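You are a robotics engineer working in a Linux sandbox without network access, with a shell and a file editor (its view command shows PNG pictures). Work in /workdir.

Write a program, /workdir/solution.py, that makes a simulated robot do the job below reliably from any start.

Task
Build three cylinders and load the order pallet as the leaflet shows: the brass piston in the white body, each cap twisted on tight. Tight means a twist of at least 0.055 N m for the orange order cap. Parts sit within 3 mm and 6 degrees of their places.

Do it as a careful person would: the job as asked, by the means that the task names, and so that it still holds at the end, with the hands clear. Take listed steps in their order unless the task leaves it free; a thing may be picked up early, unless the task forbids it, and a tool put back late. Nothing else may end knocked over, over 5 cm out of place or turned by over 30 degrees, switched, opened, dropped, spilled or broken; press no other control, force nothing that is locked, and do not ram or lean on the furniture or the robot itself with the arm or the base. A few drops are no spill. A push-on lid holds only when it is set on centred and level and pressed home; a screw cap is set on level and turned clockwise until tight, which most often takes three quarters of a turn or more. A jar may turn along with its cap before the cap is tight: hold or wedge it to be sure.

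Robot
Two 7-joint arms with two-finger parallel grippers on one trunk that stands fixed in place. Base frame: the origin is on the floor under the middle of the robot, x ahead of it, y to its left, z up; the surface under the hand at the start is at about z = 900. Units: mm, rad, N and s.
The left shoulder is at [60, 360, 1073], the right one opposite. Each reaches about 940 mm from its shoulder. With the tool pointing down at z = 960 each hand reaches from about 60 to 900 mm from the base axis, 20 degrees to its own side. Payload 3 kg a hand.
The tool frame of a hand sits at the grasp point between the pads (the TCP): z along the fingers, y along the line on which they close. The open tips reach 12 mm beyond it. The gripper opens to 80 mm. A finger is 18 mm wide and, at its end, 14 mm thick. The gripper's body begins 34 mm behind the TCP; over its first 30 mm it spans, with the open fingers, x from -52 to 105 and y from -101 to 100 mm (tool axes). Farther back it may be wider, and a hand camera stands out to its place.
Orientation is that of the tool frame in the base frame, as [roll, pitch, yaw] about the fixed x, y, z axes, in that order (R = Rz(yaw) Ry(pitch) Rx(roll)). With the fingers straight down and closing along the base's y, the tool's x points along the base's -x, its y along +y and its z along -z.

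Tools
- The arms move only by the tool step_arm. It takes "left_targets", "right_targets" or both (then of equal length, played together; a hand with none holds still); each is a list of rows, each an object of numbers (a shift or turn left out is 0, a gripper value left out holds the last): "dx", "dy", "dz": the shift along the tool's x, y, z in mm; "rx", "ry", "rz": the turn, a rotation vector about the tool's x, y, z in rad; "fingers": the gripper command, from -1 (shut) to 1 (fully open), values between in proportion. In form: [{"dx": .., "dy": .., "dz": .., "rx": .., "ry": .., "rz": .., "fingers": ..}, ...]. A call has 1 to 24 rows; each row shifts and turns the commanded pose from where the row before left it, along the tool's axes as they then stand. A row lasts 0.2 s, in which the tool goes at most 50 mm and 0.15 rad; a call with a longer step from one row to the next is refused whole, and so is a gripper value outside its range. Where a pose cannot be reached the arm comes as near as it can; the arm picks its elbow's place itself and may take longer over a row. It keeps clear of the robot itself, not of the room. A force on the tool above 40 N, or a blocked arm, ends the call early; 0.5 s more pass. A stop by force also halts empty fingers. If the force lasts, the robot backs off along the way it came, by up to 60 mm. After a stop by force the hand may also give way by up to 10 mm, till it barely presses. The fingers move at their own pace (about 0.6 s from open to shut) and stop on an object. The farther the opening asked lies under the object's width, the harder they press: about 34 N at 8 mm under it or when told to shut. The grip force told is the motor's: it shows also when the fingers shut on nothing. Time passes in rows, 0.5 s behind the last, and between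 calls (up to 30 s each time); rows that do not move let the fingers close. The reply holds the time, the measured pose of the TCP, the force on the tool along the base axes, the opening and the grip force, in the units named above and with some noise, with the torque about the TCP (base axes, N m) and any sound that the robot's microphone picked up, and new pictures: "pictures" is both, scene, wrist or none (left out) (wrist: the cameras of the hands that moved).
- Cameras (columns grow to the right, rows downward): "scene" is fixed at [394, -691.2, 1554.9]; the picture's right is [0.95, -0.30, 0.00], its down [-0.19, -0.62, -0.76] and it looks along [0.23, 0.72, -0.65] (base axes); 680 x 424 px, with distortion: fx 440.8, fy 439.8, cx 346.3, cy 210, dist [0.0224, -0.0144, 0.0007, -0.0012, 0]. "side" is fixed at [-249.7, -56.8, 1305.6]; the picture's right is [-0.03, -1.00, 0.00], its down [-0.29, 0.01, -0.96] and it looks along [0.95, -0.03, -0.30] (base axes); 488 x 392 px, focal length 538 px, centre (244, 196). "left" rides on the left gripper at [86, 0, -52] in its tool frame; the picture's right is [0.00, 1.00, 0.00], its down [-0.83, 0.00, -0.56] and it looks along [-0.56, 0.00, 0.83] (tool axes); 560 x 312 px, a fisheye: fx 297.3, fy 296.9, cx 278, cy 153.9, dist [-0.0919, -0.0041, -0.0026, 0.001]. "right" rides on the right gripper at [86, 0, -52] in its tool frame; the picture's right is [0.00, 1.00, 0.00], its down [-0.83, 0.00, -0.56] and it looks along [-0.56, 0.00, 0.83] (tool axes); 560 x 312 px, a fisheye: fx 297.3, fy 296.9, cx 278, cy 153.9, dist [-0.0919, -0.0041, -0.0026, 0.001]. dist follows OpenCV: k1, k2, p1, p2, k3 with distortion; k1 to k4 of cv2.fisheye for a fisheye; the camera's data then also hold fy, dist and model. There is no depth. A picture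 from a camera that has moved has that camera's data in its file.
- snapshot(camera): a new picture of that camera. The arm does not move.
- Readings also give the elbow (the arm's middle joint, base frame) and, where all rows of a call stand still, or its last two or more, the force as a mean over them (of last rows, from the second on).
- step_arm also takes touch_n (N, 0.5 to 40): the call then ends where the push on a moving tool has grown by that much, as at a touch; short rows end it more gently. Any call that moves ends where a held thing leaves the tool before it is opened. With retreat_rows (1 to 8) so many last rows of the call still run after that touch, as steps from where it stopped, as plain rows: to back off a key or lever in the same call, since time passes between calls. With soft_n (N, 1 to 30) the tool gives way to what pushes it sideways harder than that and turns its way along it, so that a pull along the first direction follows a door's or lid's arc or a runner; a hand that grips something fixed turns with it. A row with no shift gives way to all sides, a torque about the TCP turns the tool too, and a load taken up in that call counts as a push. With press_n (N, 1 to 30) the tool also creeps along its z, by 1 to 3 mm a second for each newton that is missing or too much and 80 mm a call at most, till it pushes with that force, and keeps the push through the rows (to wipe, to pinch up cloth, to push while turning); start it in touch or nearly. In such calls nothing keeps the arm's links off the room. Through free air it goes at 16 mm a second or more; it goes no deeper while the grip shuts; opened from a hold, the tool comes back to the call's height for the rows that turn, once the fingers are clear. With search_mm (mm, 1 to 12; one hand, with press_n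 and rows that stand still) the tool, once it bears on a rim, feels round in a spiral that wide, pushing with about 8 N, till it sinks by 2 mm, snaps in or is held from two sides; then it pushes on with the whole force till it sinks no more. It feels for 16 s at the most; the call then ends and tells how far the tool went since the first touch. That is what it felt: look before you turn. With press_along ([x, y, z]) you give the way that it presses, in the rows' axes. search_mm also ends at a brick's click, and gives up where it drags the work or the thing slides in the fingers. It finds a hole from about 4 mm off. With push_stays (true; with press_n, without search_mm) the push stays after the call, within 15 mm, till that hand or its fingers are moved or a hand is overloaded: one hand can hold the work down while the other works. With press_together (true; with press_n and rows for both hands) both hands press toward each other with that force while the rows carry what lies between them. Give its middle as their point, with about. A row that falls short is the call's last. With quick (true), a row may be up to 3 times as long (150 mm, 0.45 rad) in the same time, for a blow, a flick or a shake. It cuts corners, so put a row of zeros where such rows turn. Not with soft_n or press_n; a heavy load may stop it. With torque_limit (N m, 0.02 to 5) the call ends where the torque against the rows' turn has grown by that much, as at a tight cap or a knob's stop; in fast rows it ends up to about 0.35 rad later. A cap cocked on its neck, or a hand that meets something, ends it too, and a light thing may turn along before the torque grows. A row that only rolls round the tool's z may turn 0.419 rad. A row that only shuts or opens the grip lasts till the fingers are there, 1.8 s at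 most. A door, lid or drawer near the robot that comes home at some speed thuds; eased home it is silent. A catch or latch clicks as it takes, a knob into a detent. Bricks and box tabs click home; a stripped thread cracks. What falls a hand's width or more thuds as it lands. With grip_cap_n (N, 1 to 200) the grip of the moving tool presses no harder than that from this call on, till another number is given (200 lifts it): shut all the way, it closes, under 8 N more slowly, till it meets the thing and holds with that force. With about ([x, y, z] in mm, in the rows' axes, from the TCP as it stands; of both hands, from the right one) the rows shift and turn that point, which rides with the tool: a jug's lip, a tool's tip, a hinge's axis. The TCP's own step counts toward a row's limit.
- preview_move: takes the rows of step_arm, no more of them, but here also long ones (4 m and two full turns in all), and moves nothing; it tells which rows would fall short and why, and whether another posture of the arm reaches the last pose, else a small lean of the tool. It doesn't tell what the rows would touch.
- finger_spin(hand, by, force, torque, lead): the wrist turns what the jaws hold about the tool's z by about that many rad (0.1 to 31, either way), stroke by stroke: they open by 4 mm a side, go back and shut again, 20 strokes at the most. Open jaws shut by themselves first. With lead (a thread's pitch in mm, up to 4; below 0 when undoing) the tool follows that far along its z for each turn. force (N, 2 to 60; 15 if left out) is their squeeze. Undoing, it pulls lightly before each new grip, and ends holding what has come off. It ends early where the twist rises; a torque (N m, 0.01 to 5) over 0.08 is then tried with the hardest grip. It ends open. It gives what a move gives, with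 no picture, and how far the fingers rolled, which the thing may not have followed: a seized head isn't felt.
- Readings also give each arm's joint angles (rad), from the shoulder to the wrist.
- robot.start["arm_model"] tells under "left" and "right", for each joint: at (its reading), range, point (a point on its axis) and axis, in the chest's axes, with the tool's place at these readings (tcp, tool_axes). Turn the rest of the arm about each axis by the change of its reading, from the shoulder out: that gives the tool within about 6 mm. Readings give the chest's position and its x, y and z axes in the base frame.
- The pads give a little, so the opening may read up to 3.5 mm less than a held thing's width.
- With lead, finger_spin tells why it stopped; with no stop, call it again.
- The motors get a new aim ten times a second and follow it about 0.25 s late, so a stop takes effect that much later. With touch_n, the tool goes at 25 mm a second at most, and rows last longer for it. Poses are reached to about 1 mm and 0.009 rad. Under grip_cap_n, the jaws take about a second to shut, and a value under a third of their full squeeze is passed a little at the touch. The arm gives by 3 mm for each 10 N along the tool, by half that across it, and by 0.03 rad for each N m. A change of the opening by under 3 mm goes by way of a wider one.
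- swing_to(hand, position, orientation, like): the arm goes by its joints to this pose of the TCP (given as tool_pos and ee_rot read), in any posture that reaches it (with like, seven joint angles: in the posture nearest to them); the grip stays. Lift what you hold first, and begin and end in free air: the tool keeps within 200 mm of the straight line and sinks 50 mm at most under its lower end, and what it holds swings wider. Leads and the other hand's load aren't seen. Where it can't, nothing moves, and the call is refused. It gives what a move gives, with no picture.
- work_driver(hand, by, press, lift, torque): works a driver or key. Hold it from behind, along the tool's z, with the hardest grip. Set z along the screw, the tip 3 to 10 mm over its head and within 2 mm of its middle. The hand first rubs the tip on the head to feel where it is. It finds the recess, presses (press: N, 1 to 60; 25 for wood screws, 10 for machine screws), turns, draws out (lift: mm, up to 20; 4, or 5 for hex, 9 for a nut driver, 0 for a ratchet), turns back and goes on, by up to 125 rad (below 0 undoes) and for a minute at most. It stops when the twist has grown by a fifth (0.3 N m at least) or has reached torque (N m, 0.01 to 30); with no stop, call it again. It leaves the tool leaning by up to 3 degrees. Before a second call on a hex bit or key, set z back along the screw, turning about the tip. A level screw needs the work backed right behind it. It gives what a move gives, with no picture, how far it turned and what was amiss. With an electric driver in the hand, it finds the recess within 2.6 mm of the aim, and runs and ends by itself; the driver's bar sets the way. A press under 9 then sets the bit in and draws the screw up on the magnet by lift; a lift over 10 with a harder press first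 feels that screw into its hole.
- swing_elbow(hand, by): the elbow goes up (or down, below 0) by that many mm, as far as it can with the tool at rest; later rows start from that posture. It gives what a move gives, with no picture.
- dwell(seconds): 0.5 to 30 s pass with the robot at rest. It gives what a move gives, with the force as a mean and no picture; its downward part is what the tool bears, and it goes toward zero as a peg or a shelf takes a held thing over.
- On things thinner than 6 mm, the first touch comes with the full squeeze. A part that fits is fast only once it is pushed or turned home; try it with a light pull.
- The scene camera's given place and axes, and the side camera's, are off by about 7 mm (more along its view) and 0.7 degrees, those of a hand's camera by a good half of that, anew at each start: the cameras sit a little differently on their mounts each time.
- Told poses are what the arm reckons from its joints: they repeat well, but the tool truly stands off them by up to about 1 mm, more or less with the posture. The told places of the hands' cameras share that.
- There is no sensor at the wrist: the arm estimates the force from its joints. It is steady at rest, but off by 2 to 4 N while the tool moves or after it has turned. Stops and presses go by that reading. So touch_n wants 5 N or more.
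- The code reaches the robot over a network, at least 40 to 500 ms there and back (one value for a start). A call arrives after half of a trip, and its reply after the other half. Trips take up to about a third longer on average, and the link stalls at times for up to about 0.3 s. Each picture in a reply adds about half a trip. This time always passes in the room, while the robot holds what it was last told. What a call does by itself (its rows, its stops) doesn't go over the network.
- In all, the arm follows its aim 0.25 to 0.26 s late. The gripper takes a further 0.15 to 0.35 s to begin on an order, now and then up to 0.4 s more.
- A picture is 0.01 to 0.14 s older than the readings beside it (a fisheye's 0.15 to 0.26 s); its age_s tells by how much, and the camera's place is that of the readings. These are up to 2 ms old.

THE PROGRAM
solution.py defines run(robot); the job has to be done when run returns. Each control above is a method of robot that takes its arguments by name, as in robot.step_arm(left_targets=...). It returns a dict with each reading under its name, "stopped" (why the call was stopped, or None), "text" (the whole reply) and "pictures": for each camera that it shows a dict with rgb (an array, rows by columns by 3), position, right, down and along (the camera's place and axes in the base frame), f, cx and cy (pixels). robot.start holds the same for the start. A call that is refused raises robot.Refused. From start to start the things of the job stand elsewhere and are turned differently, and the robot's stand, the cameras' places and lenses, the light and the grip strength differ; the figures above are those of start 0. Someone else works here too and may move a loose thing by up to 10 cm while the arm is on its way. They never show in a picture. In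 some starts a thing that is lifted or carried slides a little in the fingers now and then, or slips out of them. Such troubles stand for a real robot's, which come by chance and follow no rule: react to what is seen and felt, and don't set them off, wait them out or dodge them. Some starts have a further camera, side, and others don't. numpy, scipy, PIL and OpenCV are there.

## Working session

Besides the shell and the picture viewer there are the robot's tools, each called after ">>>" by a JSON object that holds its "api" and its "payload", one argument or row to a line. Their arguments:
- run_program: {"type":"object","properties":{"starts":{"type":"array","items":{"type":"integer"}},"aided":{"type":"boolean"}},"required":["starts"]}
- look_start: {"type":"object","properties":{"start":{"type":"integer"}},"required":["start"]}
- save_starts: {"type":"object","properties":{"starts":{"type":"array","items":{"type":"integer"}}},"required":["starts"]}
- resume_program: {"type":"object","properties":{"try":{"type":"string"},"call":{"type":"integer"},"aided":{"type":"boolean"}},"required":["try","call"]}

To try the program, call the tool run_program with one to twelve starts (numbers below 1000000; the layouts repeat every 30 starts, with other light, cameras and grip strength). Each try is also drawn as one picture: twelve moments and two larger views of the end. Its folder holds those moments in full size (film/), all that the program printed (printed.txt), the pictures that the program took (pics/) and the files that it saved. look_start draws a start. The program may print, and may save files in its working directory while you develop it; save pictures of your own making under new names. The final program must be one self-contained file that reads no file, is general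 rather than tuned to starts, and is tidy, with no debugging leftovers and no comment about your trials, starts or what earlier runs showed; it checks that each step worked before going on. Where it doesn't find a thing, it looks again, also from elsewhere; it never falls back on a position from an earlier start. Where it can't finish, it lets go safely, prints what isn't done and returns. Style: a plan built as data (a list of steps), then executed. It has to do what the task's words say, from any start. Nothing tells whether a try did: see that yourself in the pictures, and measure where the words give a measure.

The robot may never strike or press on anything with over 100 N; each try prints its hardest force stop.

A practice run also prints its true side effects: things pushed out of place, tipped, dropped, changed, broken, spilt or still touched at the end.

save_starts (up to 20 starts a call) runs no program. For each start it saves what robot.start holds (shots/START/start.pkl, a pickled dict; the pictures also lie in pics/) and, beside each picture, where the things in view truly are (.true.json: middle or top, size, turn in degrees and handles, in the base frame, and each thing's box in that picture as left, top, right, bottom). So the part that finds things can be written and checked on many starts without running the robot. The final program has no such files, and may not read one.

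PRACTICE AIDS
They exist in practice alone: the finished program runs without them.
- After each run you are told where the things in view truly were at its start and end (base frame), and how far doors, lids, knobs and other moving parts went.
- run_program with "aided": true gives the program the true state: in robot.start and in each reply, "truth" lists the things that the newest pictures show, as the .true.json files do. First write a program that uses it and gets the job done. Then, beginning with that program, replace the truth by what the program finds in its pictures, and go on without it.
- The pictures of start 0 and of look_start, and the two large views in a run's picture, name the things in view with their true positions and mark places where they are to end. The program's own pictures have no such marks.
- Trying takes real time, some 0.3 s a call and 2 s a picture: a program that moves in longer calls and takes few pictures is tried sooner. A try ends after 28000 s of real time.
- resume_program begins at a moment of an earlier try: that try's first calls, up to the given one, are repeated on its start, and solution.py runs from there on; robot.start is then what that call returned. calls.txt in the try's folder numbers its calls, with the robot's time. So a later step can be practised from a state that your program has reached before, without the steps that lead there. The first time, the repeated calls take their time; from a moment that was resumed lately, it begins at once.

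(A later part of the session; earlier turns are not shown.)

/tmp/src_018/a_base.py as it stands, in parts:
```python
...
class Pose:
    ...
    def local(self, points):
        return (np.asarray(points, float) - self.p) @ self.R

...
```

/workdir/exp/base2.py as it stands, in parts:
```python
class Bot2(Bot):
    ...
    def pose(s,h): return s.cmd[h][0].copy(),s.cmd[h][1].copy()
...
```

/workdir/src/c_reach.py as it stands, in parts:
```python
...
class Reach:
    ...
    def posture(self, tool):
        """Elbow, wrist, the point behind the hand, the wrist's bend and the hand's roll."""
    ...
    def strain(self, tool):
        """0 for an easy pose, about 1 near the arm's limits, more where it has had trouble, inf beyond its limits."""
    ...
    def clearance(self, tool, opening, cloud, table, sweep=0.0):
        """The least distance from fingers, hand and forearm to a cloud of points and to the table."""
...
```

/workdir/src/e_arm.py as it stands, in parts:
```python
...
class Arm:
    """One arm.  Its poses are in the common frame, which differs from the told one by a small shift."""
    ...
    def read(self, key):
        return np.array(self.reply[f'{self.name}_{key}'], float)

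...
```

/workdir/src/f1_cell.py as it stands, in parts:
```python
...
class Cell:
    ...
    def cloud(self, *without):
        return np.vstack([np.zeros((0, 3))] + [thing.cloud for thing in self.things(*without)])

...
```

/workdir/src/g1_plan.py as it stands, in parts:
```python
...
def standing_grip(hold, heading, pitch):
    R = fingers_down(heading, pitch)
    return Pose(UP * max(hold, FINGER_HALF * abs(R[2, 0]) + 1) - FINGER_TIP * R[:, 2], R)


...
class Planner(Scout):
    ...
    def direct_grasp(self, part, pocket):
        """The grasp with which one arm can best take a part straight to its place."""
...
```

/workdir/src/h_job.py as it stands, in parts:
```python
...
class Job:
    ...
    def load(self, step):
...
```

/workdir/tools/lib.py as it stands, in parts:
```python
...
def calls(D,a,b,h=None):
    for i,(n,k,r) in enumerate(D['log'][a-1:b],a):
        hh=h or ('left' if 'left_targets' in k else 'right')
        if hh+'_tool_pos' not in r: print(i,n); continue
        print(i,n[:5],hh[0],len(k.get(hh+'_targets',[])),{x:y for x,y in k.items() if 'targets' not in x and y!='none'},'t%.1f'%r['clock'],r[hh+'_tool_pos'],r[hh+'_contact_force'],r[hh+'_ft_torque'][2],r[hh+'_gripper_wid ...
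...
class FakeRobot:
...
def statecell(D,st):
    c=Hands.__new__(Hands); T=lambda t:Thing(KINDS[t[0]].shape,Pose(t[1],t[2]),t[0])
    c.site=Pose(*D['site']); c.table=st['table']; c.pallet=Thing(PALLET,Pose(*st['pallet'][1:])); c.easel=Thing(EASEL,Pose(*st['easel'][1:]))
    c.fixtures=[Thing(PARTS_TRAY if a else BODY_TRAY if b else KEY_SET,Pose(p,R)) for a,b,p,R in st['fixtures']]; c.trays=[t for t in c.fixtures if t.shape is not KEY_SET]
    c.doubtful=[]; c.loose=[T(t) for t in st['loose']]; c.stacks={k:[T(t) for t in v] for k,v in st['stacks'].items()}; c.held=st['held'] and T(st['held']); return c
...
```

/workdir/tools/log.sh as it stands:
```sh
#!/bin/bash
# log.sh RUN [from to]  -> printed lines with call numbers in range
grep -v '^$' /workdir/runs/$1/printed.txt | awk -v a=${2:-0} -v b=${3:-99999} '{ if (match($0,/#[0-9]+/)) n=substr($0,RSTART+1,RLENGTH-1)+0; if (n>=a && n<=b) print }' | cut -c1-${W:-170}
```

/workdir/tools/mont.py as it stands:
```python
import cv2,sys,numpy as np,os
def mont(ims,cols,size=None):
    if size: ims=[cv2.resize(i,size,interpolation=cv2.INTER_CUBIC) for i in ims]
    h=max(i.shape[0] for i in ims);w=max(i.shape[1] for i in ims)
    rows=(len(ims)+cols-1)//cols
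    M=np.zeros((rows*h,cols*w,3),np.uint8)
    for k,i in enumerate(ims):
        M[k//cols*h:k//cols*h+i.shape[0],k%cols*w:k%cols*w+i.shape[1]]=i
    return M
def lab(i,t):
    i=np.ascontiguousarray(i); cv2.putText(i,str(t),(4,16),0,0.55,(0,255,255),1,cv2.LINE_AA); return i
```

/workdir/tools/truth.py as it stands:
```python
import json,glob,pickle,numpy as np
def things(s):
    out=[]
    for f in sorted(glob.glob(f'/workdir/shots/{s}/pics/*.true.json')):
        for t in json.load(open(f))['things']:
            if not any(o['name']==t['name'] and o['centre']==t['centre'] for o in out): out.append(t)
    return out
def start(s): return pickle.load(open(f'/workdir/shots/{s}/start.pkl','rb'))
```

```bash
cd /workdir && grep -n -E "setback|BUG|pick>|stopped|put_down|seek|survey" runs/022_start2/printed.txt | cut -c1-230 | head -120
```

```text
2:setback, calibrate the cameras: no camera could be calibrated
6:#35   survey: [('spring', 0.98, -94, -150), ('spring', 0.96, -93, -83), ('cap', 0.96, 180, -251), ('cap', 0.96, -9, -203), ('red piston', 0.96, 121, -234), ('cap', 0.96, -35, -140), ('spring', 0.96, 116, -165), ('brass piston', 
7:#35 t89 pick> left blue body at [ 42.82 174.29   3.9 ] cost 0.3 h0 p-0.00 open 54
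22:#46 t123 pick> left white body at [-32.47 293.6    0.  ] cost 0.4 h0 p-0.00 open 54
47:#63 t152 pick> left green body at [118.1  301.47   0.  ] cost 0.0 h-19 p-0.00 open 54
51:setback, load the green body (green pocket): the green body is not where it was seen
54:#70   seek: [('green body', 0.92, 147, 342)]
55:#70 t166 pick> left green body at [147.7  342.08   0.  ] cost 0.0 h-9 p-0.00 open 54
70:#81 t184 pick> left red piston at [ 121.22 -234.79    0.  ] cost 0.1 h20 p-0.00 open 21
90:#95 t207 pick> left brass piston at [  78.73 -279.89    3.9 ] cost 0.0 h0 p-0.00 open 21
105:#106 t225 pick> left red piston at [-92.4   -1.09   0.  ] cost 1.7 h-9 p-0.30 open 21
120:#117 t243 pick> left spring at [ 116.52 -165.7     0.  ] cost 1.1 h0 p0.10 open 28
135:#128 t266 pick> left spring at [ -94.38 -150.29    0.  ] cost 2.0 h10 p-0.39 open 28
150:#139 t290 pick> right spring at [-93.98 -83.7    0.  ] cost 4.1 h170 p0.10 open 34
152:setback, load the spring (green pocket): out of reach
153:#146 t313 pick> right spring at [-93.98 -83.7    0.  ] cost 6.2 h30 p-0.10 open 34
155:setback, load the spring (green pocket): it found no way there; nothing moved
156:#153 t333 pick> right spring at [-93.98 -83.7    0.  ] cost 6.4 h-19 p-0.10 open 34
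158:setback, load the spring (green pocket): it found no way there; nothing moved
159:#160 t352 pick> right spring at [-93.98 -83.7    0.  ] cost 7.1 h170 p0.10 open 34
161:setback, load the spring (green pocket): out of reach
162:#167 t377 pick> right spring at [-93.98 -83.7    0.  ] cost 9.2 h30 p-0.10 open 34
164:setback, load the spring (green pocket): it found no way there; nothing moved
165:#174 t398 pick> right spring at [-93.98 -83.7    0.  ] cost 9.4 h-19 p-0.10 open 34
167:setback, load the spring (green pocket): it found no way there; nothing moved
168:#181 t418 pick> right spring at [-93.98 -83.7    0.  ] cost 10.1 h170 p0.10 open 34
170:setback, load the spring (green pocket): out of reach
171:#188 t442 pick> right spring at [-93.98 -83.7    0.  ] cost 9.3 h90 p0.48 open 34
173:setback, load the spring (green pocket): the arm did not get there
174:#199 t467 pick> right spring at [-93.98 -83.7    0.  ] cost 12.2 h30 p-0.10 open 34
176:setback, load the spring (green pocket): it found no way there; nothing moved
177:#206 t487 pick> right spring at [-93.98 -83.7    0.  ] cost 12.2 h-19 p-0.10 open 34
179:setback, load the spring (green pocket): it found no way there; nothing moved
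180:#213 t506 pick> right spring at [-93.98 -83.7    0.  ] cost 13.1 h170 p0.10 open 34
182:setback, load the spring (green pocket): out of reach
183:#221 t529 pick> right spring at [-93.98 -83.7    0.  ] cost 15.2 h30 p-0.10 open 34
185:setback, load the spring (green pocket): it found no way there; nothing moved
186:#228 t548 pick> left cap at [  -9.98 -203.7     3.9 ] cost 0.1 h-9 p-0.00 open 54
213:#261 t604 pick> left cap at [ 180.7  -251.49    0.  ] cost 1.1 h-59 p-0.20 open 54
232:setback, tighten the cap (white pocket): the cap is not seated in its body
233:#278 t640 pick> left cap at [ 33.52 -57.67  56.6 ] cost 0.8 h0 p-0.00 open 54
238:setback, tighten the cap (white pocket): the cap is not where it was seen
241:#289   seek: [('cap', 0.96, -33, -57, 'L180')]
242:#289 t664 pick> left cap at [-33.  -58.   71.9] cost 14.7 h-83 p0.48 open 54
246:setback, tighten the cap (white pocket): the cap is not where it was seen
249:#296   seek: [('cap', 0.96, 33, -57, 'L180')]
250:#296 t687 pick> left cap at [ 33.4  -57.99  66.3 ] cost 14.3 h-43 p0.48 open 54
255:setback, tighten the cap (white pocket): the cap is not where it was seen
258:#307   seek: [('cap', 0.96, 40, -55, 'L180')]
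259:#307 t712 pick> left cap at [ 40.9 -55.5  66.3] cost 14.2 h-93 p0.48 open 54
264:setback, tighten the cap (white pocket): the cap is not where it was seen
267:#318   seek: [('cap', 0.96, 42, -59, 'L180')]
268:#318 t740 pick> left cap at [ 42.4 -59.5  66.3] cost 14.3 h-153 p0.48 open 54
273:setback, tighten the cap (white pocket): the cap is not where it was seen
276:#330   seek: [('cap', 0.96, 36, -59, 'L180')]
277:#330 t773 pick> left cap at [ 36.8  -59.01  66.3 ] cost 14.4 h-103 p0.48 open 54
282:setback, tighten the cap (white pocket): the cap is not where it was seen
285:#341   seek: [('cap', 0.96, -31, -60, 'L180')]
286:#341 t801 pick> left cap at [-31.5  -60.51  71.9 ] cost 14.9 h-103 p0.48 open 54
291:setback, tighten the cap (white pocket): the cap is not where it was seen
294:#352   seek: [('cap', 0.96, 35, -60, 'L180')]
295:#352 t828 pick> left cap at [ 35.9  -60.09  66.3 ] cost 14.4 h-143 p0.48 open 54
300:setback, tighten the cap (white pocket): the cap is not where it was seen
303:#364   seek: [('cap', 0.96, -33, -58, 'L180')]
304:#364 t860 pick> left cap at [-34.  -59.   71.9] cost 14.9 h-163 p0.48 open 54
308:setback, tighten the cap (white pocket): the cap is not where it was seen
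311:#373   seek: [('cap', 0.96, 28, -57)]
312:#373 t889 pick> left cap at [ 28.29 -57.92  58.  ] cost 0.3 h-29 p-0.00 open 54
317:setback, tighten the cap (white pocket): the cap is not where it was seen
320:#384   seek: [('cap', 0.96, -34, -59, 'L180')]
321:#384 t909 pick> left cap at [-34.5 -59.   71.9] cost 14.8 h-133 p0.48 open 54
325:setback, tighten the cap (white pocket): the cap is not where it was seen
328:#391   seek: [('cap', 0.96, 33, -57, 'L180')]
329:#391 t933 pick> left data carrier at [-30.  198.9   3.9] cost 1.9 h0 p-0.00 open 54
```

```bash
cd /workdir && W=200 tools/log.sh 022_start2 228 290; python3 - <<'E'
exec(open('/workdir/tools/lib.py').read())
D=pickle.load(open('/workdir/runs/022_start2/log.pkl','rb'))
calls(D,261,284)
E
```

```text
#228 t548 pick> left cap at [  -9.98 -203.7     3.9 ] cost 0.1 h-9 p-0.00 open 54
#229   measure: v91 0.92 [347.59 263.09 904.8 ] lean 0  T orange [347, 263] y4 t0 z[904, 912]
#230   measure: v92 0.91 [347.16 263.2  904.8 ] lean 0  T orange [347, 263] y4 t0 z[904, 912]
#232   feel_down: short 0.3 err [0.63 0.01] F [ 0.4 -0.1 -1. ]
#233   pick: w38.3 held [-0.62 -0.04 17.4 ] ax [ 0.11 -0.21] sh0.00
#234   measure_held: v93 held [-0.35  0.11 17.4 ] ax [ 0.81 -0.21] sh0.94 w38.3
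#234   measure_mouth: v93 pallet [357.83 466.29] -0.29 sh0.98 body [ 0.04 -0.57] sh0.94 h-9 p-0.00
#235   feel_down: short 0.1 err [-0.34 -0.1 ] F [-0.5 -1.2  0. ]
#235   measure_held: v94 held [-0.07  0.27 17.4 ] ax [ 0.76 -0.21] sh0.97 w38.3
#235   measure_mouth: v94 pallet [357.9  466.06] -0.18 sh1.00 body [-0.27 -0.36] sh0.95 h-9 p-0.01
#236   feel_down: short 0.4 err [ 0.26 -0.31] F [-0.3  0.1 -0.3]
#237   feel_down: short 0.9 err [-0.36  0.45] F [-0.8  1.1  3.5]
#239   place: v95 T red [324, 409] y143 t0 z[937, 958] | black [323, 408] y75 t0 z[942, 956] | blue [325, 409] y164 t0 z[934, 959] | orange [325, 409] y3 t0 z[956, 964]
#239   measure_mouth: v95 pallet [357.9  466.05] -0.24 sh0.99 body [-0.43  0.08] sh0.35 h-9 p-0.01
#239   evidence: v95 cap blue 0.96
#240   measure_mouth: v96 pallet [359.21 466.49] -0.28 sh1.00 body [-0.17 -0.15] sh0.35 h50 p-0.00
#242   feel_down: short 5.4 err [-0.41  0.16] F [1.2 0.1 0.5]
#244   feel_down: short -0.9 err [ 0.95 -0.06] F [-0.2  0.7  1.4]
#245   grip_cap: left pulls 6 w38.5 h50 p-0.00 z 972.9
#248   twist: 0.05 z 971.3 w38.7 F [-8.4 -0.2 26.2]
#250   twist: 0.06 z 971.2 w38.7 F [-9.7  0.4 28.9]
#252   twist: 0.15 z 971.3 w38.7 F [-7.3  4.  26.5]
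#254   twist: 0.12 z 971.5 w38.7 F [-8.7  4.4 27.1]
#256   twist: 0.19 z 971.5 w38.7 F [-9.4  7.2 27.4]
#258   twist: 0.07 z 971.5 w38.7 F [-9.6  7.7 27. ]
#259   eased z 972.0 F [-3.4  6.3  0.9]
#261   tighten: True [0.05 0.06 0.15 0.12 0.19 0.07] T red [326, 409] y76 t0 z[937, 958] | black [324, 409] y8 t0 z[942, 956] | blue [325, 408] y96 t0 z[934, 959] | orange [325, 408] y-100 t0 z[955, 9
#261 t604 pick> left cap at [ 180.7  -251.49    0.  ] cost 1.1 h-59 p-0.20 open 54
#262   measure: v99 0.96 [536.44 214.99 900.9 ] lean 0  T orange [537, 215] y125 t0 z[900, 908]
#263   measure: v100 0.92 [536.28 214.88 900.9 ] lean 0  T orange [537, 215] y125 t0 z[900, 908]
#265   feel_down: short -0.2 err [-0.61 -0.16] F [ 1.5  0.8 -0.2]
#266   pick: w38.3 held [-0.46  0.15 16.93] ax [11.05 -0.2 ] sh0.00
#267   measure_held: v101 held [-0.98 -0.02 19.56] ax [11.11 -0.27] sh1.00 w38.3
#267   measure_mouth: v101 pallet [359.   466.43] -0.16 sh1.00 body [-0.47 -0.11] sh0.89 h0 p-0.19
#268   feel_down: short 3.8 err [-0.47 -0.58] F [-0.5  0.   0.5]
#268   measure_held: v102 held [-1.05  0.05 19.54] ax [12.9  -0.31] sh0.97 w38.3
#268   measure_mouth: v102 pallet [358.59 466.26] -0.11 sh1.00 body [-0.55  0.02] sh0.90 h0 p-0.19
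#269   feel_down: short 8.9 err [1.48 0.01] F [-0.2 -0.3 -0.7]
#270   feel_down: short 3.5 err [1.6  0.14] F [-0.7  0.4  2.6]
#272   place: v103 T white [391, 408] y-103 t0 z[934, 957] | brass [391, 409] y-111 t0 z[937, 958] | black [390, 409] y135 t0 z[942, 956] | orange [389, 409] y-169 t1 z[956, 966]
#272   measure_mouth: v103 pallet [359.16 465.74] -0.18 sh1.00 body [-0.  0.] sh0.00 h0 p-0.23
#272   evidence: v103 cap white 0.96
#273   measure_mouth: v104 pallet [358.74 466.05] -0.23 sh0.95 body [-0. -0.] sh0.10 h50 p0.00
#275   feel_down: short 8.9 err [-0.49 -0.18] F [1.  0.9 0. ]
#275   grip_cap raised the cap is not seated in its body
#275   tighten raised the cap is not seated in its body
setback, tighten the cap (white pocket): the cap is not seated in its body
#278 t640 pick> left cap at [ 33.52 -57.67  56.6 ] cost 0.8 h0 p-0.00 open 54
#279   measure: v106 0.60 [389.85 408.36 958.9 ] lean 0  T white [391, 408] y-103 t0 z[934, 957] | brass [391, 409] y-111 t0 z[937, 958] | black [390, 408] y135 t0 z[942, 956] | orange [391, 408] y-16
#280   measure: v107 0.63 [385.8  408.76 958.9 ] lean 0  T white [391, 408] y-103 t0 z[934, 957] | brass [391, 409] y-111 t0 z[937, 958] | black [390, 408] y135 t0 z[942, 956] | orange [391, 408] y-16
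#282   feel_down: short 0.1 err [ 0.83 -0.07] F [ 0.2  0.3 -0.1]
#284   pick raised the cap is not where it was seen
setback, tighten the cap (white pocket): the cap is not where it was seen
#289   measure: v110 0.96 [324.26 408.29 972.8 ] lean 180  T red [326, 409] y76 t0 z[937, 958] | black [324, 409] y8 t0 z[942, 956] | blue [325, 408] y96 t0 z[934, 959] | orange [325, 408] y-100 t0 z[
#289   verify: True [('cap', 0.96, -33, -57, 'L180')]
#289   seek: [('cap', 0.96, -33, -57, 'L180')]
#289 t664 pick> left cap at [-33.  -58.   71.9] cost 14.7 h-83 p0.48 open 54
#290   measure: v111 0.71 [324.08 414.06 972.8 ] lean 180  T red [326, 409] y76 t0 z[937, 958] | black [324, 409] y8 t0 z[942, 956] | blue [325, 408] y96 t0 z[934, 959] | orange [325, 408] y-100 t0 z[
261 step_ l 3 {'pictures': 'wrist'} t604.2 [326.0, 408.7, 1021.8] [-3.7, 5.4, 1.8] 0.17 48.8 0.1 
262 step_ l 12 {'pictures': 'wrist'} t610.5 [538.4, 211.5, 992.4] [-4.7, 5.3, 0.0] 0.35 73.7 0.0 
263 step_ l 3 {'pictures': 'wrist'} t611.8 [537.3, 213.4, 938.5] [-3.8, 5.7, 0.8] 0.23 53.9 0.0 
264 step_ l 1 {} t612.6 [537.1, 213.4, 930.3] [-4.6, 5.2, 0.7] 0.25 53.9 0.1 
265 step_ l 5 {'touch_n': 6} t614.2 [537.6, 212.4, 917.6] [1.5, 0.8, -0.2] -0.01 53.9 0.0 
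266 step_ l 1 {} t615.9 [537.6, 212.3, 917.7] [1.4, 0.7, 0.0] -0.01 38.3 34.7 
267 step_ l 18 {'pictures': 'wrist'} t620.5 [393.8, 408.6, 997.5] [2.4, -3.5, 0.3] -0.31 38.3 34.6 
268 step_ l 6 {'pictures': 'wrist', 'touch_n': 6} t622.4 [395.3, 408.6, 988.6] [-0.5, 0.0, 0.5] 0.09 38.3 35.0 stopped in row 6 (
269 step_ l 6 {'touch_n': 6} t623.9 [394.5, 409.0, 987.6] [-0.2, -0.3, -0.7] 0.04 38.3 34.7 stopped in row 4 (
270 step_ l 10 {'touch_n': 6} t626.6 [393.5, 409.1, 975.0] [-0.7, 0.4, 2.6] -0.04 38.3 35.3 stopped in row 10 
271 step_ l 1 {} t627.8 [393.5, 409.1, 974.9] [-0.7, 0.7, 1.0] -0.02 48.2 0.1 
272 step_ l 3 {'pictures': 'wrist'} t628.9 [393.2, 408.4, 1024.3] [-0.9, 1.2, -0.5] -0.09 48.2 0.1 
273 step_ l 9 {'pictures': 'wrist'} t631.6 [391.8, 408.4, 1009.8] [1.2, -1.6, 0.7] -0.17 60.3 0.1 
274 step_ l 1 {} t633.0 [391.4, 408.7, 987.8] [1.9, -1.6, -0.1] -0.08 0.0 24.4 
275 step_ l 11 {'touch_n': 6} t635.5 [391.9, 408.8, 977.3] [1.0, 0.9, 0.0] 0.05 0.0 25.0 stopped in row 9 (
276 step_ l 1 {} t636.6 [391.8, 408.8, 977.2] [0.4, 1.3, -0.7] 0.04 9.9 0.1 
277 step_ l 1 {} t637.4 [391.4, 409.0, 1006.2] [-0.3, 0.1, -0.2] -0.24 9.9 0.1 
278 step_ l 9 {'pictures': 'wrist'} t639.9 [311.3, 466.2, 1138.7] [-1.5, 2.7, 0.3] -0.02 80.1 0.1 
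279 step_ l 5 {'pictures': 'wrist'} t651.6 [391.6, 408.6, 1050.7] [-1.7, 2.9, 2.6] 0.07 73.9 0.0 
280 step_ l 3 {'pictures': 'wrist'} t652.9 [390.0, 408.4, 995.1] [-1.9, 3.7, 0.4] 0.08 53.9 0.0 
281 step_ l 1 {} t653.7 [386.9, 408.6, 987.2] [-0.9, 3.2, 1.0] 0.13 53.9 0.0 
282 step_ l 4 {'touch_n': 6} t655.1 [384.9, 408.6, 977.0] [0.2, 0.3, -0.1] -0.06 53.9 0.0 
283 step_ l 1 {} t656.9 [384.8, 408.6, 976.8] [0.3, 0.3, 1.1] -0.14 0.0 26.8 
284 step_ l 1 {} t658.2 [384.8, 408.7, 976.8] [0.2, 0.3, 0.8] -0.12 53.7 0.0 
```

```bash
cd /workdir && python3 - <<'E'
exec(open('/workdir/tools/lib.py').read())
D=pickle.load(open('/workdir/runs/022_start2/log.pkl','rb'))
for i in list(range(139,160))+list(range(188,197)):
    n,k,r=D['log'][i]
    h='left' if 'left_targets' in k or k.get('hand')=='left' else 'right'
    t=[l for l in r['text'].split('\n') if not l.startswith(('left_','right_','chest','clock'))]
    print(i+1,n,h,len(k.get(h+'_targets',[])),r.get(h+'_tool_pos'),r.get(h+'_joint angles'),' '.join(t)[:260])
E
```

```text
140 step_arm left 8 [309.7, 640.1, 1223.6] [-1.335, -0.625, 0.356, 2.231, 0.211, 1.508, -1.059] left joints allow a turn about the tool's z of: [4.014, -4.014]
141 step_arm right 24 [264.5, 383.0, 997.0] [1.094, 0.881, 0.342, 0.956, -0.166, 1.347, -1.613] right joints allow a turn about the tool's z of: [0.349, -1.222]
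142 step_arm right 3 [265.5, 382.4, 970.7] [0.707, 1.333, 1.449, 0.948, -1.21, 1.587, -1.318] right hand out of reach, approached as far as the arm can: row 2 (row 2: the arm would meet the other arm; short by 27.0 mm and 0.0 rad) right joints allow a turn about the tool's z of: [0.175, -1.222]
143 step_arm right 1 [265.5, 382.4, 970.7] [0.707, 1.333, 1.449, 0.948, -1.21, 1.587, -1.318] right joints allow a turn about the tool's z of: [0.175, -1.222]
144 step_arm right 1 [265.6, 382.4, 1005.3] [0.74, 1.288, 1.45, 0.885, -1.176, 1.635, -1.337] right joints allow a turn about the tool's z of: [0.349, -1.396]
145 step_arm right 22 [400.2, -399.5, 1224.5] [-1.677, 1.34, 2.424, 2.206, -0.803, 2.04, 0.824] right joints allow a turn about the tool's z of: [1.92, -4.712]
146 step_arm left 6 [311.6, 465.3, 1138.7] [-1.134, -1.018, 0.552, 2.574, 0.346, 1.611, -0.845] left joints allow a turn about the tool's z of: [4.538, -3.665]
147 step_arm left 5 [311.1, 639.3, 1222.1] [-1.342, -0.627, 0.368, 2.232, 0.211, 1.506, -1.059] left joints allow a turn about the tool's z of: [4.014, -4.014]
148 step_arm right 22 [278.4, 310.1, 1023.7] [0.539, 0.887, 1.101, 1.312, -0.702, 1.433, 1.122] right hand out of reach, approached as far as the arm can: row 19 (row 19: the arm would meet the other arm; short by 36.0 mm and 0.017 rad) right joints allow a turn about the tool's z of: [0.0, -0.349]
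149 step_arm right 2 [278.5, 310.5, 1097.0] [0.586, 0.85, 1.136, 1.157, -0.675, 1.59, 1.093] right joints allow a turn about the tool's z of: [0.873, -0.524]
150 step_arm right 1 [278.7, 310.5, 1096.9] [0.586, 0.85, 1.136, 1.155, -0.675, 1.59, 1.093] right joints allow a turn about the tool's z of: [0.873, -0.524]
151 step_arm right 1 [278.7, 310.5, 1096.9] [0.586, 0.85, 1.136, 1.155, -0.675, 1.59, 1.093] right joints allow a turn about the tool's z of: [0.873, -0.698]
152 step_arm right 18 [401.2, -400.4, 1222.2] [-1.676, 1.34, 2.417, 2.208, -0.806, 2.042, 0.822] right joints allow a turn about the tool's z of: [1.92, -4.712]
153 step_arm left 6 [311.7, 466.2, 1140.0] [-1.14, -1.007, 0.548, 2.566, 0.346, 1.618, -0.859] left joints allow a turn about the tool's z of: [4.363, -3.665]
154 step_arm left 5 [309.8, 640.8, 1223.2] [-1.342, -0.625, 0.363, 2.231, 0.209, 1.506, -1.056] left joints allow a turn about the tool's z of: [4.014, -4.014]
155 step_arm right 22 [288.9, 255.4, 1041.4] [0.335, 0.63, 1.084, 1.63, -0.494, 1.23, 1.801] right hand out of reach, approached as far as the arm can: row 17 (row 17: the arm would meet the other arm; short by 12.0 mm and 0.0 rad) right joints allow a turn about the tool's z of: [0.349, -5.76]
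156 step_arm right 2 [289.0, 254.7, 1096.8] [0.339, 0.578, 1.105, 1.545, -0.44, 1.333, 1.772] right joints allow a turn about the tool's z of: [0.349, -5.76]
157 step_arm right 1 [288.9, 254.8, 1096.6] [0.339, 0.578, 1.105, 1.545, -0.44, 1.333, 1.772] right joints allow a turn about the tool's z of: [0.349, -5.76]
158 step_arm right 1 [288.9, 254.8, 1096.6] [0.339, 0.578, 1.105, 1.545, -0.44, 1.333, 1.772] right joints allow a turn about the tool's z of: [0.349, -5.76]
159 step_arm right 17 [398.3, -400.5, 1219.1] [-1.672, 1.365, 2.423, 2.224, -0.812, 2.044, 0.843] right joints allow a turn about the tool's z of: [1.92, -4.712]
160 step_arm left 6 [310.6, 465.0, 1139.6] [-1.134, -1.018, 0.548, 2.573, 0.346, 1.616, -0.86] left joints allow a turn about the tool's z of: [4.363, -3.665]
189 step_arm left 5 [310.5, 639.1, 1223.2] [-1.347, -0.63, 0.368, 2.232, 0.213, 1.506, -1.061] left joints allow a turn about the tool's z of: [4.014, -4.014]
190 step_arm right 22 [286.1, 260.7, 1037.7] [-0.037, 0.981, 1.525, 1.943, -1.26, 0.963, 0.59] right hand out of reach, approached as far as the arm can: row 18 (row 18: the arm would meet the other arm; short by 41.0 mm and 0.087 rad) right joints allow a turn about the tool's z of: [0.0, -2.443]
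191 step_arm right 2 [286.2, 260.3, 1095.7] [-0.056, 0.944, 1.621, 1.888, -1.168, 1.051, 0.538] right joints allow a turn about the tool's z of: [2.094, -4.189]
192 swing_to right 0 [225.3, 237.2, 1095.4] [-0.164, 0.946, 1.7, 2.082, -1.162, 0.904, 0.415] 
193 step_arm right 7 [231.9, 264.3, 1078.5] [-0.061, 0.949, 1.606, 2.0, -1.175, 0.881, 0.403] right hand out of reach, approached as far as the arm can: row 2 (row 2: the arm would meet the other arm; short by 34.0 mm and 0.0 rad) right joints allow a turn about the tool's z of: [0.0, -1.92]
194 step_arm right 1 [232.6, 264.5, 1096.2] [-0.07, 0.937, 1.637, 1.983, -1.143, 0.908, 0.387] right joints allow a turn about the tool's z of: [0.175, -2.269]
195 swing_to right 0 [225.1, 237.7, 1095.9] [-0.173, 0.892, 1.684, 2.086, -1.112, 0.862, 0.396] 
196 step_arm right 1 [225.3, 237.8, 1095.9] [-0.173, 0.894, 1.684, 2.086, -1.112, 0.864, 0.394] right joints allow a turn about the tool's z of: [2.618, -4.014]
197 step_arm right 1 [225.3, 237.8, 1095.9] [-0.173, 0.894, 1.684, 2.086, -1.112, 0.864, 0.394] right joints allow a turn about the tool's z of: [2.618, -4.014]
```

```bash
cd /workdir && python3 - <<'E'
exec(open('/workdir/tools/lib.py').read())
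s=start(2)
import pprint
print(s['arm_model']['left'])
E
grep -n -E "setback|pick>" runs/018_start2/printed.txt | cut -c1-170 | head -40; grep -v '^$' runs/019_start2/printed.txt | cut -c1-220 | head -40
```

```text
{'at': [-0.30421, -0.90164, -0.05585, 2.61346, -0.04224, 1.42663, -0.33249], 'range': [[-2.86234, 2.86234], [-1.72788, 1.72788], [-2.86234, 2.86234], [0.10472, 3.03687], [-2.86234, 2.86234], [-0.57596, 3.12414], [-3.64774, 2.07694]], 'point': [[60.0, 360.0, 0.0], [60.0, 360.0, 0.0], [-176.5, 285.8, 196.0], [-129.1, 305.5, 260.6], [240.0, 436.8, 288.0], [240.0, 436.8, 288.0], [323.5, 465.5, 181.2]], 'axis': [[0.0, 0.0, -1.0], [-0.2995, 0.9541, 0.0], [0.7483, 0.2349, -0.6204], [-0.3321, 0.9422, -0.0437], [-0.9357, -0.3232, 0.1413], [-0.3267, 0.9451, -0.0019], [-0.0029, 0.001, 1.0]], 'slides': [False, False, False, False, False, False, False], 'tcp': [323.8, 465.4, 81.2], 'tool_axes': [[-1.0, -0.0004, -0.0029], [-0.0004, 1.0, -0.001], [0.0029, -0.001, -1.0]]}
5:#20 t47 pick> left blue body at [ 44.3  174.01   3.9 ] cost 0.9 h0 p-0.10 open 54
20:#31 t75 pick> left white body at [-31.92 294.69   0.  ] cost 0.4 h0 p-0.00 open 54
35:#42 t95 pick> left green body at [119.2  300.41   0.  ] cost 0.0 h-10 p-0.00 open 54
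55:#56 t119 pick> left red piston at [ 119.59 -234.3     0.  ] cost 0.6 h-70 p-0.10 open 21
70:#67 t141 pick> left brass piston at [  77.08 -279.4     3.9 ] cost 0.0 h0 p-0.00 open 21
90:#81 t163 pick> left red piston at [-92.4  -0.5   0. ] cost 3.5 h-10 p-0.39 open 21
105:#92 t181 pick> left spring at [ 114.9 -165.6    0. ] cost 1.3 h9 p0.10 open 28
120:#104 t204 pick> left spring at [ -95.51 -149.7     0.  ] cost 2.9 h9 p-0.39 open 28
150:#125 t242 pick> right spring at [-93.91 -82.71   0.  ] cost 3.1 h9 p0.10 open 34
152:setback, load the spring (green pocket): the arm did not get there
153:#136 t264 pick> right spring at [-93.91 -82.71   0.  ] cost 3.1 h9 p0.10 open 34
155:setback, load the spring (green pocket): the arm did not get there
156:#147 t287 pick> right spring at [-93.91 -82.71   0.  ] cost 3.1 h9 p0.10 open 34
158:setback, load the spring (green pocket): the arm did not get there
159:#158 t309 pick> right spring at [-93.91 -82.71   0.  ] cost 3.1 h9 p0.10 open 34
161:setback, load the spring (green pocket): the arm did not get there
162:#169 t333 pick> right spring at [-93.91 -82.71   0.  ] cost 3.1 h9 p0.10 open 34
164:setback, load the spring (green pocket): the arm did not get there
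165:#180 t356 pick> right spring at [-93.91 -82.71   0.  ] cost 3.1 h9 p0.10 open 34
167:setback, load the spring (green pocket): the arm did not get there
168:#191 t380 pick> right spring at [-93.91 -82.71   0.  ] cost 3.1 h9 p0.10 open 34
170:setback, load the spring (green pocket): the arm did not get there
171:#202 t403 pick> right spring at [-93.91 -82.71   0.  ] cost 3.1 h9 p0.10 open 34
173:setback, load the spring (green pocket): the arm did not get there
174:#209 t419 pick> left cap at [ -11.01 -202.7     3.9 ] cost 1.0 h-10 p-0.10 open 54
216:#254 t493 pick> left cap at [ 178.7  -251.51    0.  ] cost 0.1 h-120 p-0.00 open 54
240:#279 t542 pick> left data carrier at [-29.6 199.5   3.9] cost 1.5 h0 p-0.00 open 54
R [263, 383] -60 0 inf right hand would fall short: row 4 (row 4: the arm would meet the other arm; short by 65.0 mm and 0.0 rad; no clear posture reaches the last pose from here; it does with the tool turned by [0.454, 
R [263, 383] -60 0.25 inf right hand would fall short: row 5, 6, 7 (row 5: the arm is stretched; short by 4.0 mm and 0.052 rad; no clear posture reaches the last pose from here)
R [263, 383] -60 -0.25 inf right hand would fall short: row 4 (row 4: the arm would meet the other arm; short by 52.0 mm and 0.0 rad; another posture of the arm reaches the last pose)
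R [263, 383] -30 0 0.9 right hand would fall short: row 3 (row 3: the arm would meet the other arm; short by 45.0 mm and 0.0 rad; no clear posture reaches the last pose from here; it does with the tool turned by [0.262, 
R [263, 383] -30 0.25 inf right hand would fall short: row 3 (row 3: the arm would meet the other arm; short by 90.0 mm and 0.0 rad; no clear posture reaches the last pose from here)
R [263, 383] -30 -0.25 0.4 every row is in reach
R [263, 383] 0 0 0.0 right hand would fall short: row 3 (row 3: the arm would meet the other arm; short by 11.0 mm and 0.0 rad; no clear posture reaches the last pose from here; it does with the tool turned by [0.192, 0.
R [263, 383] 0 0.25 0.0 right hand would fall short: row 2, 3 (row 2: the arm would meet the other arm; short by 10.0 mm and 0.035 rad; no clear posture reaches the last pose from here; it does with the tool turned by [0
R [263, 383] 0 -0.25 0.4 every row is in reach
R [263, 383] 30 0 0.0 right hand would fall short: row 3 (row 3: the arm would meet the other arm; short by 11.0 mm and 0.0 rad; no clear posture reaches the last pose from here; it does with the tool turned by [0.227, 0
R [263, 383] 30 0.25 0.0 right hand would fall short: row 3 (row 3: the arm would meet the other arm; short by 90.0 mm and 0.0 rad; no clear posture reaches the last pose from here; it does with the tool turned by [0.227
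R [263, 383] 30 -0.25 inf right hand would fall short: row 2, 3 (row 2: the arm is stretched; short by 27.0 mm and 0.035 rad; no clear posture reaches the last pose from here; it does with the tool turned by [0.244, -0.0
R [263, 383] 60 0 0.0 right hand would fall short: row 3 (row 3: the arm would meet the other arm; short by 11.0 mm and 0.0 rad; no clear posture reaches the last pose from here; it does with the tool turned by [0.262, 0
R [263, 383] 60 0.25 0.0 right hand would fall short: row 3 (row 3: the arm would meet the other arm; short by 56.0 mm and 0.0 rad; no clear posture reaches the last pose from here; it does with the tool turned by [0.122
R [263, 383] 60 -0.25 inf right hand would fall short: row 2, 3 (row 2: the arm is stretched; short by 42.0 mm and 0.052 rad; no clear posture reaches the last pose from here; it does with the tool turned by [0.506, 0.12
R [263, 383] 90 0 0.0 right hand would fall short: row 3 (row 3: the arm would meet the other arm; short by 11.0 mm and 0.0 rad; no clear posture reaches the last pose from here; it does with the tool turned by [0.192, 0
R [263, 383] 90 0.25 0.0 every row is in reach
R [263, 383] 90 -0.25 inf right hand would fall short: row 2, 3 (row 2: the arm is stretched; short by 43.0 mm and 0.14 rad; no clear posture reaches the last pose from here)
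R [263, 383] 120 0 0.0 right hand would fall short: row 3 (row 3: the arm would meet the other arm; short by 11.0 mm and 0.0 rad; no clear posture reaches the last pose from here; it does with the tool turned by [0.227, 
R [263, 383] 120 0.25 0.0 every row is in reach
R [263, 383] 120 -0.25 inf right hand would fall short: row 2, 3 (row 2: the arm is stretched; short by 24.0 mm and 0.122 rad; no clear posture reaches the last pose from here; it does with the tool turned by [0.454, 0.2
R [263, 383] 150 0 0.0 right hand would fall short: row 4 (row 4: the arm would meet the other arm; short by 11.0 mm and 0.0 rad; no clear posture reaches the last pose from here; it does with the tool turned by [0.244, 
R [263, 383] 150 0.25 0.0 every row is in reach
R [263, 383] 150 -0.25 0.4 right hand would fall short: row 3, 4 (row 3: the arm would meet the other arm; short by 4.0 mm and 0.035 rad; no clear posture reaches the last pose from here)
R [263, 383] 180 0 0.0 right hand would fall short: row 4 (row 4: the arm would meet the other arm; short by 11.0 mm and 0.0 rad; no clear posture reaches the last pose from here; it does with the tool turned by [0.192, 
R [263, 383] 180 0.25 0.4 every row is in reach
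R [263, 383] 180 -0.25 0.0 right hand would fall short: row 4, 5 (row 4: the arm would meet the other arm; short by 10.0 mm and 0.105 rad; no clear posture reaches the last pose from here; it does with the tool turned by
R [263, 383] 210 0 0.0 right hand would fall short: row 5 (row 5: the arm would meet the other arm; short by 11.0 mm and 0.0 rad; no clear posture reaches the last pose from here; it does with the tool turned by [0.227, 
R [263, 383] 210 0.25 inf right hand would fall short: row 4, 5 (row 4: the arm is stretched; short by 16.0 mm and 0.175 rad; no clear posture reaches the last pose from here; it does with the tool turned by [0.436, 0.26
R [263, 383] 210 -0.25 0.0 right hand would fall short: row 5 (row 5: the arm would meet the other arm; short by 90.0 mm and 0.0 rad; no clear posture reaches the last pose from here; it does with the tool turned by [0.2
R [263, 383] 240 0 0.0 right hand would fall short: row 6 (row 6: the arm would meet the other arm; short by 11.0 mm and 0.0 rad; no clear posture reaches the last pose from here; it does with the tool turned by [0.244, 
R [263, 383] 240 0.25 inf right hand would fall short: row 5, 6 (row 5: the arm is stretched; short by 31.0 mm and 0.419 rad; no clear posture reaches the last pose from here; it does with the tool turned by [0.506, 0.12
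R [263, 383] 240 -0.25 0.0 right hand would fall short: row 6 (row 6: the arm would meet the other arm; short by 56.0 mm and 0.0 rad; no clear posture reaches the last pose from here; it does with the tool turned by [0.1
R [263, 330] -60 0 inf right hand would fall short: row 4 (row 4: the arm would meet the other arm; short by 77.0 mm and 0.0 rad; another posture of the arm reaches the last pose)
R [263, 330] -60 0.25 inf right hand would fall short: row 7 (row 7: the arm would meet the other arm; short by 62.0 mm and 0.0 rad; no clear posture reaches the last pose from here)
R [263, 330] -60 -0.25 inf right hand would fall short: row 4 (row 4: the arm would meet the other arm; short by 46.0 mm and 0.0 rad; another posture of the arm reaches the last pose)
R [263, 330] -30 0 0.9 right hand would fall short: row 3 (row 3: the arm would meet the other arm; short by 44.0 mm and 0.0 rad; no clear posture reaches the last pose from here; it does with the tool turned by [-0.07, 
R [263, 330] -30 0.25 inf right hand would fall short: row 2, 3 (row 2: the arm would meet the other arm; short by 14.0 mm and 0.087 rad; no clear posture reaches the last pose from here; it does with the tool turned by 
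R [263, 330] -30 -0.25 0.2 every row is in reach
R [263, 330] 0 0 0.0 every row is in reach
```

```bash
cd /workdir && grep -v '^$' runs/019_start2/printed.txt | grep -v '^R' | cut -c1-150 | head -90; tail -40 runs/019_start2/solution.py
```

```text
L [263, 383] -150 0 inf left hand would fall short: row 5 (row 5: joint 2, 4 at its end (1 is at the shoulder); short by 91.0 mm and 0.0 rad; no clear
L [263, 383] -150 0.2 inf left hand would fall short: row 5 (row 5: the arm would meet the robot's body; short by 29.0 mm and 0.0 rad; no clear postur
L [263, 383] -150 -0.2 inf left hand would fall short: row 4, 5 (row 4: joint 2, 4 at its end (1 is at the shoulder); short by 25.0 mm and 0.367 rad; 
L [263, 383] -120 0 inf left hand would fall short: row 4 (row 4: joint 2, 4 at its end (1 is at the shoulder); short by 91.0 mm and 0.0 rad; no clear
L [263, 383] -120 0.2 inf left hand would fall short: row 4 (row 4: joint 2, 4 at its end (1 is at the shoulder); short by 34.0 mm and 0.0 rad; no cle
L [263, 383] -120 -0.2 inf left hand would fall short: row 3, 4 (row 3: the arm would meet the robot's body; short by 24.0 mm and 0.297 rad; another p
L [263, 383] -90 0 inf left hand would fall short: row 3 (row 3: joint 2, 4 at its end (1 is at the shoulder); short by 91.0 mm and 0.0 rad; no clear 
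L [263, 383] -90 0.2 inf left hand would fall short: row 4 (row 4: joint 2, 4 at its end (1 is at the shoulder); short by 69.0 mm and 0.0 rad; no clea
L [263, 383] -90 -0.2 inf left hand would fall short: row 3, 4 (row 3: the arm would meet the robot's body; short by 13.0 mm and 0.122 rad; no clear p
L [263, 383] -60 0 inf left hand would fall short: row 3 (row 3: joint 2, 4 at its end (1 is at the shoulder); short by 91.0 mm and 0.0 rad; no clear 
L [263, 383] -60 0.2 inf left hand would fall short: row 2, 3 (row 2: joint 2, 4 at its end (1 is at the shoulder); short by 26.0 mm and 0.175 rad; an
L [263, 383] -60 -0.2 inf left hand would fall short: row 3 (row 3: joint 2, 4 at its end (1 is at the shoulder); short by 51.0 mm and 0.0 rad; no cle
L [263, 383] -30 0 inf left hand would fall short: row 2 (row 2: joint 2, 4 at its end (1 is at the shoulder); short by 91.0 mm and 0.0 rad; no clear 
L [263, 383] -30 0.2 inf left hand would fall short: row 1, 2 (row 1: joint 2, 4 at its end (1 is at the shoulder); short by 30.0 mm and 0.105 rad; an
L [263, 383] -30 -0.2 inf left hand would fall short: row 2 (row 2: joint 2, 4 at its end (1 is at the shoulder); short by 30.0 mm and 0.0 rad; no cle
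L [263, 383] 0 0 inf left hand would fall short: row 2 (row 2: joint 2, 4 at its end (1 is at the shoulder); short by 91.0 mm and 0.0 rad; no clear po
L [263, 383] 0 0.2 inf left hand would fall short: row 1, 2 (row 1: joint 2, 4 at its end (1 is at the shoulder); short by 37.0 mm and 0.052 rad; anot
L [263, 383] 0 -0.2 inf every row is in reach
L [263, 383] 30 0 inf left hand would fall short: row 2 (row 2: joint 2, 4 at its end (1 is at the shoulder); short by 91.0 mm and 0.0 rad; no clear p
L [263, 383] 30 0.2 inf left hand would fall short: row 1, 2 (row 1: joint 2, 4 at its end (1 is at the shoulder); short by 37.0 mm and 0.122 rad; ano
L [263, 383] 30 -0.2 inf every row is in reach
L [263, 383] 60 0 inf left hand would fall short: row 3 (row 3: joint 2, 4 at its end (1 is at the shoulder); short by 91.0 mm and 0.0 rad; no clear p
L [263, 383] 60 0.2 inf left hand would fall short: row 2, 3 (row 2: joint 2, 4 at its end (1 is at the shoulder); short by 32.0 mm and 0.209 rad; ano
L [263, 383] 60 -0.2 inf left hand would fall short: row 3 (row 3: joint 2, 4 at its end (1 is at the shoulder); short by 34.0 mm and 0.0 rad; no clea
L [263, 383] 90 0 inf left hand would fall short: row 3 (row 3: joint 2, 4 at its end (1 is at the shoulder); short by 91.0 mm and 0.0 rad; no clear p
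L [263, 383] 90 0.2 inf left hand would fall short: row 3, 4 (row 3: joint 2, 4 at its end (1 is at the shoulder); short by 16.0 mm and 0.14 rad; no c
L [263, 383] 90 -0.2 inf left hand would fall short: row 4 (row 4: the arm would meet the robot's body; short by 77.0 mm and 0.0 rad; no clear posture
L [263, 383] 120 0 inf left hand would fall short: row 3, 4 (row 3: the arm would meet the robot's body; short by 6.0 mm and 0.07 rad; no clear postur
L [263, 383] 120 0.2 inf left hand would fall short: row 4 (row 4: joint 2, 4 at its end (1 is at the shoulder); short by 69.0 mm and 0.0 rad; no clea
L [263, 383] 120 -0.2 inf left hand would fall short: row 3, 4 (row 3: the arm would meet the robot's body; short by 14.0 mm and 0.175 rad; another po
L [263, 383] 150 0 inf left hand would fall short: row 6 (row 6: joint 2, 4 at its end (1 is at the shoulder); short by 91.0 mm and 0.0 rad; no clear 
L [263, 383] 150 0.2 inf left hand would fall short: row 6 (row 6: the arm would meet the robot's body; short by 31.0 mm and 0.0 rad; no clear posture
L [263, 383] 150 -0.2 inf left hand would fall short: row 4, 5, 6 (row 4: joint 2, 4 at its end (1 is at the shoulder); short by 4.0 mm and 0.052 rad;
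VIEWS = []
_view = Arm.view
def _logged_view(self, picture):
    v = _view(self, picture)
    f = sys._getframe(2); names = []
    while f and len(names) < 3: names.append(f.f_code.co_name); f = f.f_back
    v.index = len(VIEWS)
    VIEWS.append(dict(png=cv2.imencode('.png', picture['rgb'])[1], pic={a: b for a, b in picture.items() if a != 'rgb'}, arm=self.name, mount=self.mount.copy(), shift=self.shift.copy(),
                      tool=(self.tool.p, self.tool.R), opening=self.opening, tag=names, call=len(self.robot.log), balance=self.balance, truth=self.robot.last.get('truth')))
    return v
Arm.view = _logged_view
def dump(robot, **extra):
    pickle.dump(dict(log=robot.log, views=VIEWS, **extra), open('log.pkl', 'wb'))
    print('\n' * 3000)
def run(robot):
    robot=Logged(robot); c=Hands(robot); L,R=c.arms
    def prev(arm,goal,via=()):
        rows=[];a=arm.aim
        for b in (*via,goal):
            s=a.inverse()@b; a=b
            rows.append(dict(zip(('dx','dy','dz','rx','ry','rz'),map(float,(*s.p,*turn_vector(s.R))))))
        r=robot.preview_move(**{arm.name+'_targets':rows})
        return r['text'].replace('\n',' / ')
    c.park(L,True)
    R.go(Pose(np.array([420,200,1050.]),fingers_down(0.8)))
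    for p in ([263,383],[263,330],[263,440]):
      for h in range(-60,241,30):
        for pitch in (0,0.25,-0.25):
            g=Pose(np.array([*p,915.]),fingers_down(math.radians(h),pitch))
            via=R.reach.between(R.aim,g.raised(90),200,0.8)
            print('R',p,h,pitch,'%.1f'%R.reach.strain(g),prev(R,g,via)[:330])
    c.park(R,True)
    L.go(Pose(np.array([420,400,1050.]),fingers_down(0)))
    for p in ([263,383],):
      for h in range(-150,151,30):
        for pitch in (0,0.2,-0.2):
            g=Pose(np.array([*p,915.]),fingers_down(math.radians(h),pitch))
            via=L.reach.between(L.aim,g.raised(90),200,0.8)
            print('L',p,h,pitch,'%.1f'%L.reach.strain(g),prev(L,g,via)[:400])
    print('\n'*3000)
```

```bash
cd /workdir && cat > /tmp/t.py <<'E'
exec(open('/workdir/tools/lib.py').read())
D=pickle.load(open('/workdir/runs/022_start2/log.pkl','rb'))
st=[s for s in D['state'] if s['tag']=='evidence' and s.get('name')=='spring'][-1]
c=statecell(D,st); c.robot=FakeRobot(2); c.arms=[Arm(c.robot,'left'),Arm(c.robot,'right')]; c.workers=c.arms[:1]; c.active=c.arms[0]
print([(p.name,c.site.local(p.pose.p)) for p in c.loose])
part=[p for p in c.loose if p.name=='spring'][0]; arm=c.arms[0]; cloud=c.cloud(part)
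for hold in (7.5,10):
  for pitch in (-.1,-.2,-.3,-.4,-.5,-.6):
    row=[]
    for h in (-50,-40,-30,-20,-10,0,10,20,30,40):
        tool=part.pose@standing_grip(hold,math.radians(h),pitch)
        L=math.dist(arm.reach.posture(tool)[1],arm.reach.shoulder)
        row.append('%3.0f/%4.1f/%4.1f'%(L,arm.reach.strain(tool),arm.reach.clearance(tool,20.5,cloud,c.table,3)))
    print(hold,pitch,' '.join(row))
g=c.direct_grasp(part,'green'); print(g.cost)
E
python3 /tmp/t.py
```

```text
[('spring', array([-93.98, -83.7 ,   0.  ])), ('cap', array([ 180.7 , -251.49,    0.  ])), ('cap', array([  -9.98, -203.7 ,    3.9 ])), ('cap', array([ -35.09, -140.2 ,    3.9 ])), ('data carrier', array([-30. , 198.9,   3.9]))]
7.5 -0.1 143/ inf/-7.7 146/ inf/-7.8 148/ inf/-5.7 150/ inf/ 2.7 152/ inf/ 0.4 153/ inf/ 0.3 153/ inf/ 0.2 152/ inf/ 0.3 151/ inf/ 0.2 149/ inf/ 0.3
7.5 -0.2 158/ inf/-9.5 164/ inf/-9.6 168/ inf/-9.5 172/ inf/-2.9 174/ inf/-3.9 176/ inf/-4.9 176/ inf/-4.9 175/ inf/-5.0 173/ inf/-5.1 169/ inf/-5.0
7.5 -0.3 174/ inf/-11.6 182/ inf/-11.7 188/ inf/-11.7 193/ 0.9/-8.7 197/ 0.7/-3.9 198/ 0.6/-9.4 199/ 0.6/-10.1 197/ 0.7/-9.8 194/ 0.8/-9.6 190/ inf/-9.7
7.5 -0.4 191/ 1.0/-13.8 200/ 0.6/-13.9 208/ 0.2/-13.6 214/ 0.0/-13.9 219/ 0.0/-8.3 221/ 0.0/-14.2 221/ 0.0/-14.4 219/ 0.0/-14.3 216/ 0.0/-14.9 210/ 0.2/-14.3
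7.5 -0.5 208/ 0.2/-16.4 219/ 0.0/-16.3 228/ 0.0/-16.4 235/ 0.0/-16.3 240/ 0.0/-14.6 243/ 0.0/-12.6 243/ 0.0/-15.3 241/ 0.0/-15.8 237/ 0.0/-15.4 231/ 0.0/-15.0
7.5 -0.6 226/ 0.0/-19.0 238/ 0.0/-19.0 248/ 0.0/-18.8 256/ 0.0/-18.9 261/ 0.0/-19.0 264/ 0.0/-16.7 264/ 0.0/-13.9 262/ 0.0/-12.8 258/ 0.0/-13.3 250/ 0.0/-15.6
10 -0.1 144/ inf/-5.5 147/ inf/-5.5 149/ inf/-5.4 151/ inf/ 2.9 153/ inf/ 2.9 154/ inf/ 2.7 154/ inf/ 2.7 153/ inf/ 2.7 152/ inf/ 2.7 150/ inf/ 2.8
10 -0.2 159/ inf/-7.5 165/ inf/-7.5 169/ inf/-7.4 173/ inf/-2.4 175/ inf/-2.9 177/ inf/-2.9 177/ inf/-2.9 176/ inf/-2.9 174/ inf/-2.9 170/ inf/-2.8
10 -0.3 175/ inf/-9.7 183/ inf/-9.6 189/ inf/-9.7 194/ 0.8/-8.0 198/ 0.7/-3.9 199/ 0.6/-7.7 200/ 0.6/-7.9 198/ 0.7/-8.0 195/ 0.8/-8.0 191/ 1.0/-7.9
10 -0.4 192/ 0.9/-11.9 201/ 0.5/-12.0 209/ 0.2/-12.0 215/ 0.0/-11.8 219/ 0.0/-7.3 222/ 0.0/-12.5 222/ 0.0/-12.5 220/ 0.0/-12.3 217/ 0.0/-12.8 211/ 0.1/-12.0
10 -0.5 209/ 0.2/-14.2 220/ 0.0/-14.3 229/ 0.0/-14.5 236/ 0.0/-14.5 241/ 0.0/-13.4 243/ 0.0/-13.4 244/ 0.0/-15.5 242/ 0.0/-15.8 238/ 0.0/-15.7 231/ 0.0/-15.8
10 -0.6 226/ 0.0/-17.2 239/ 0.0/-17.0 249/ 0.0/-17.0 256/ 0.0/-17.1 262/ 0.0/-16.9 265/ 0.0/-15.3 265/ 0.0/-12.5 263/ 0.0/-12.7 258/ 0.0/-13.1 251/ 0.0/-14.2
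inf
```

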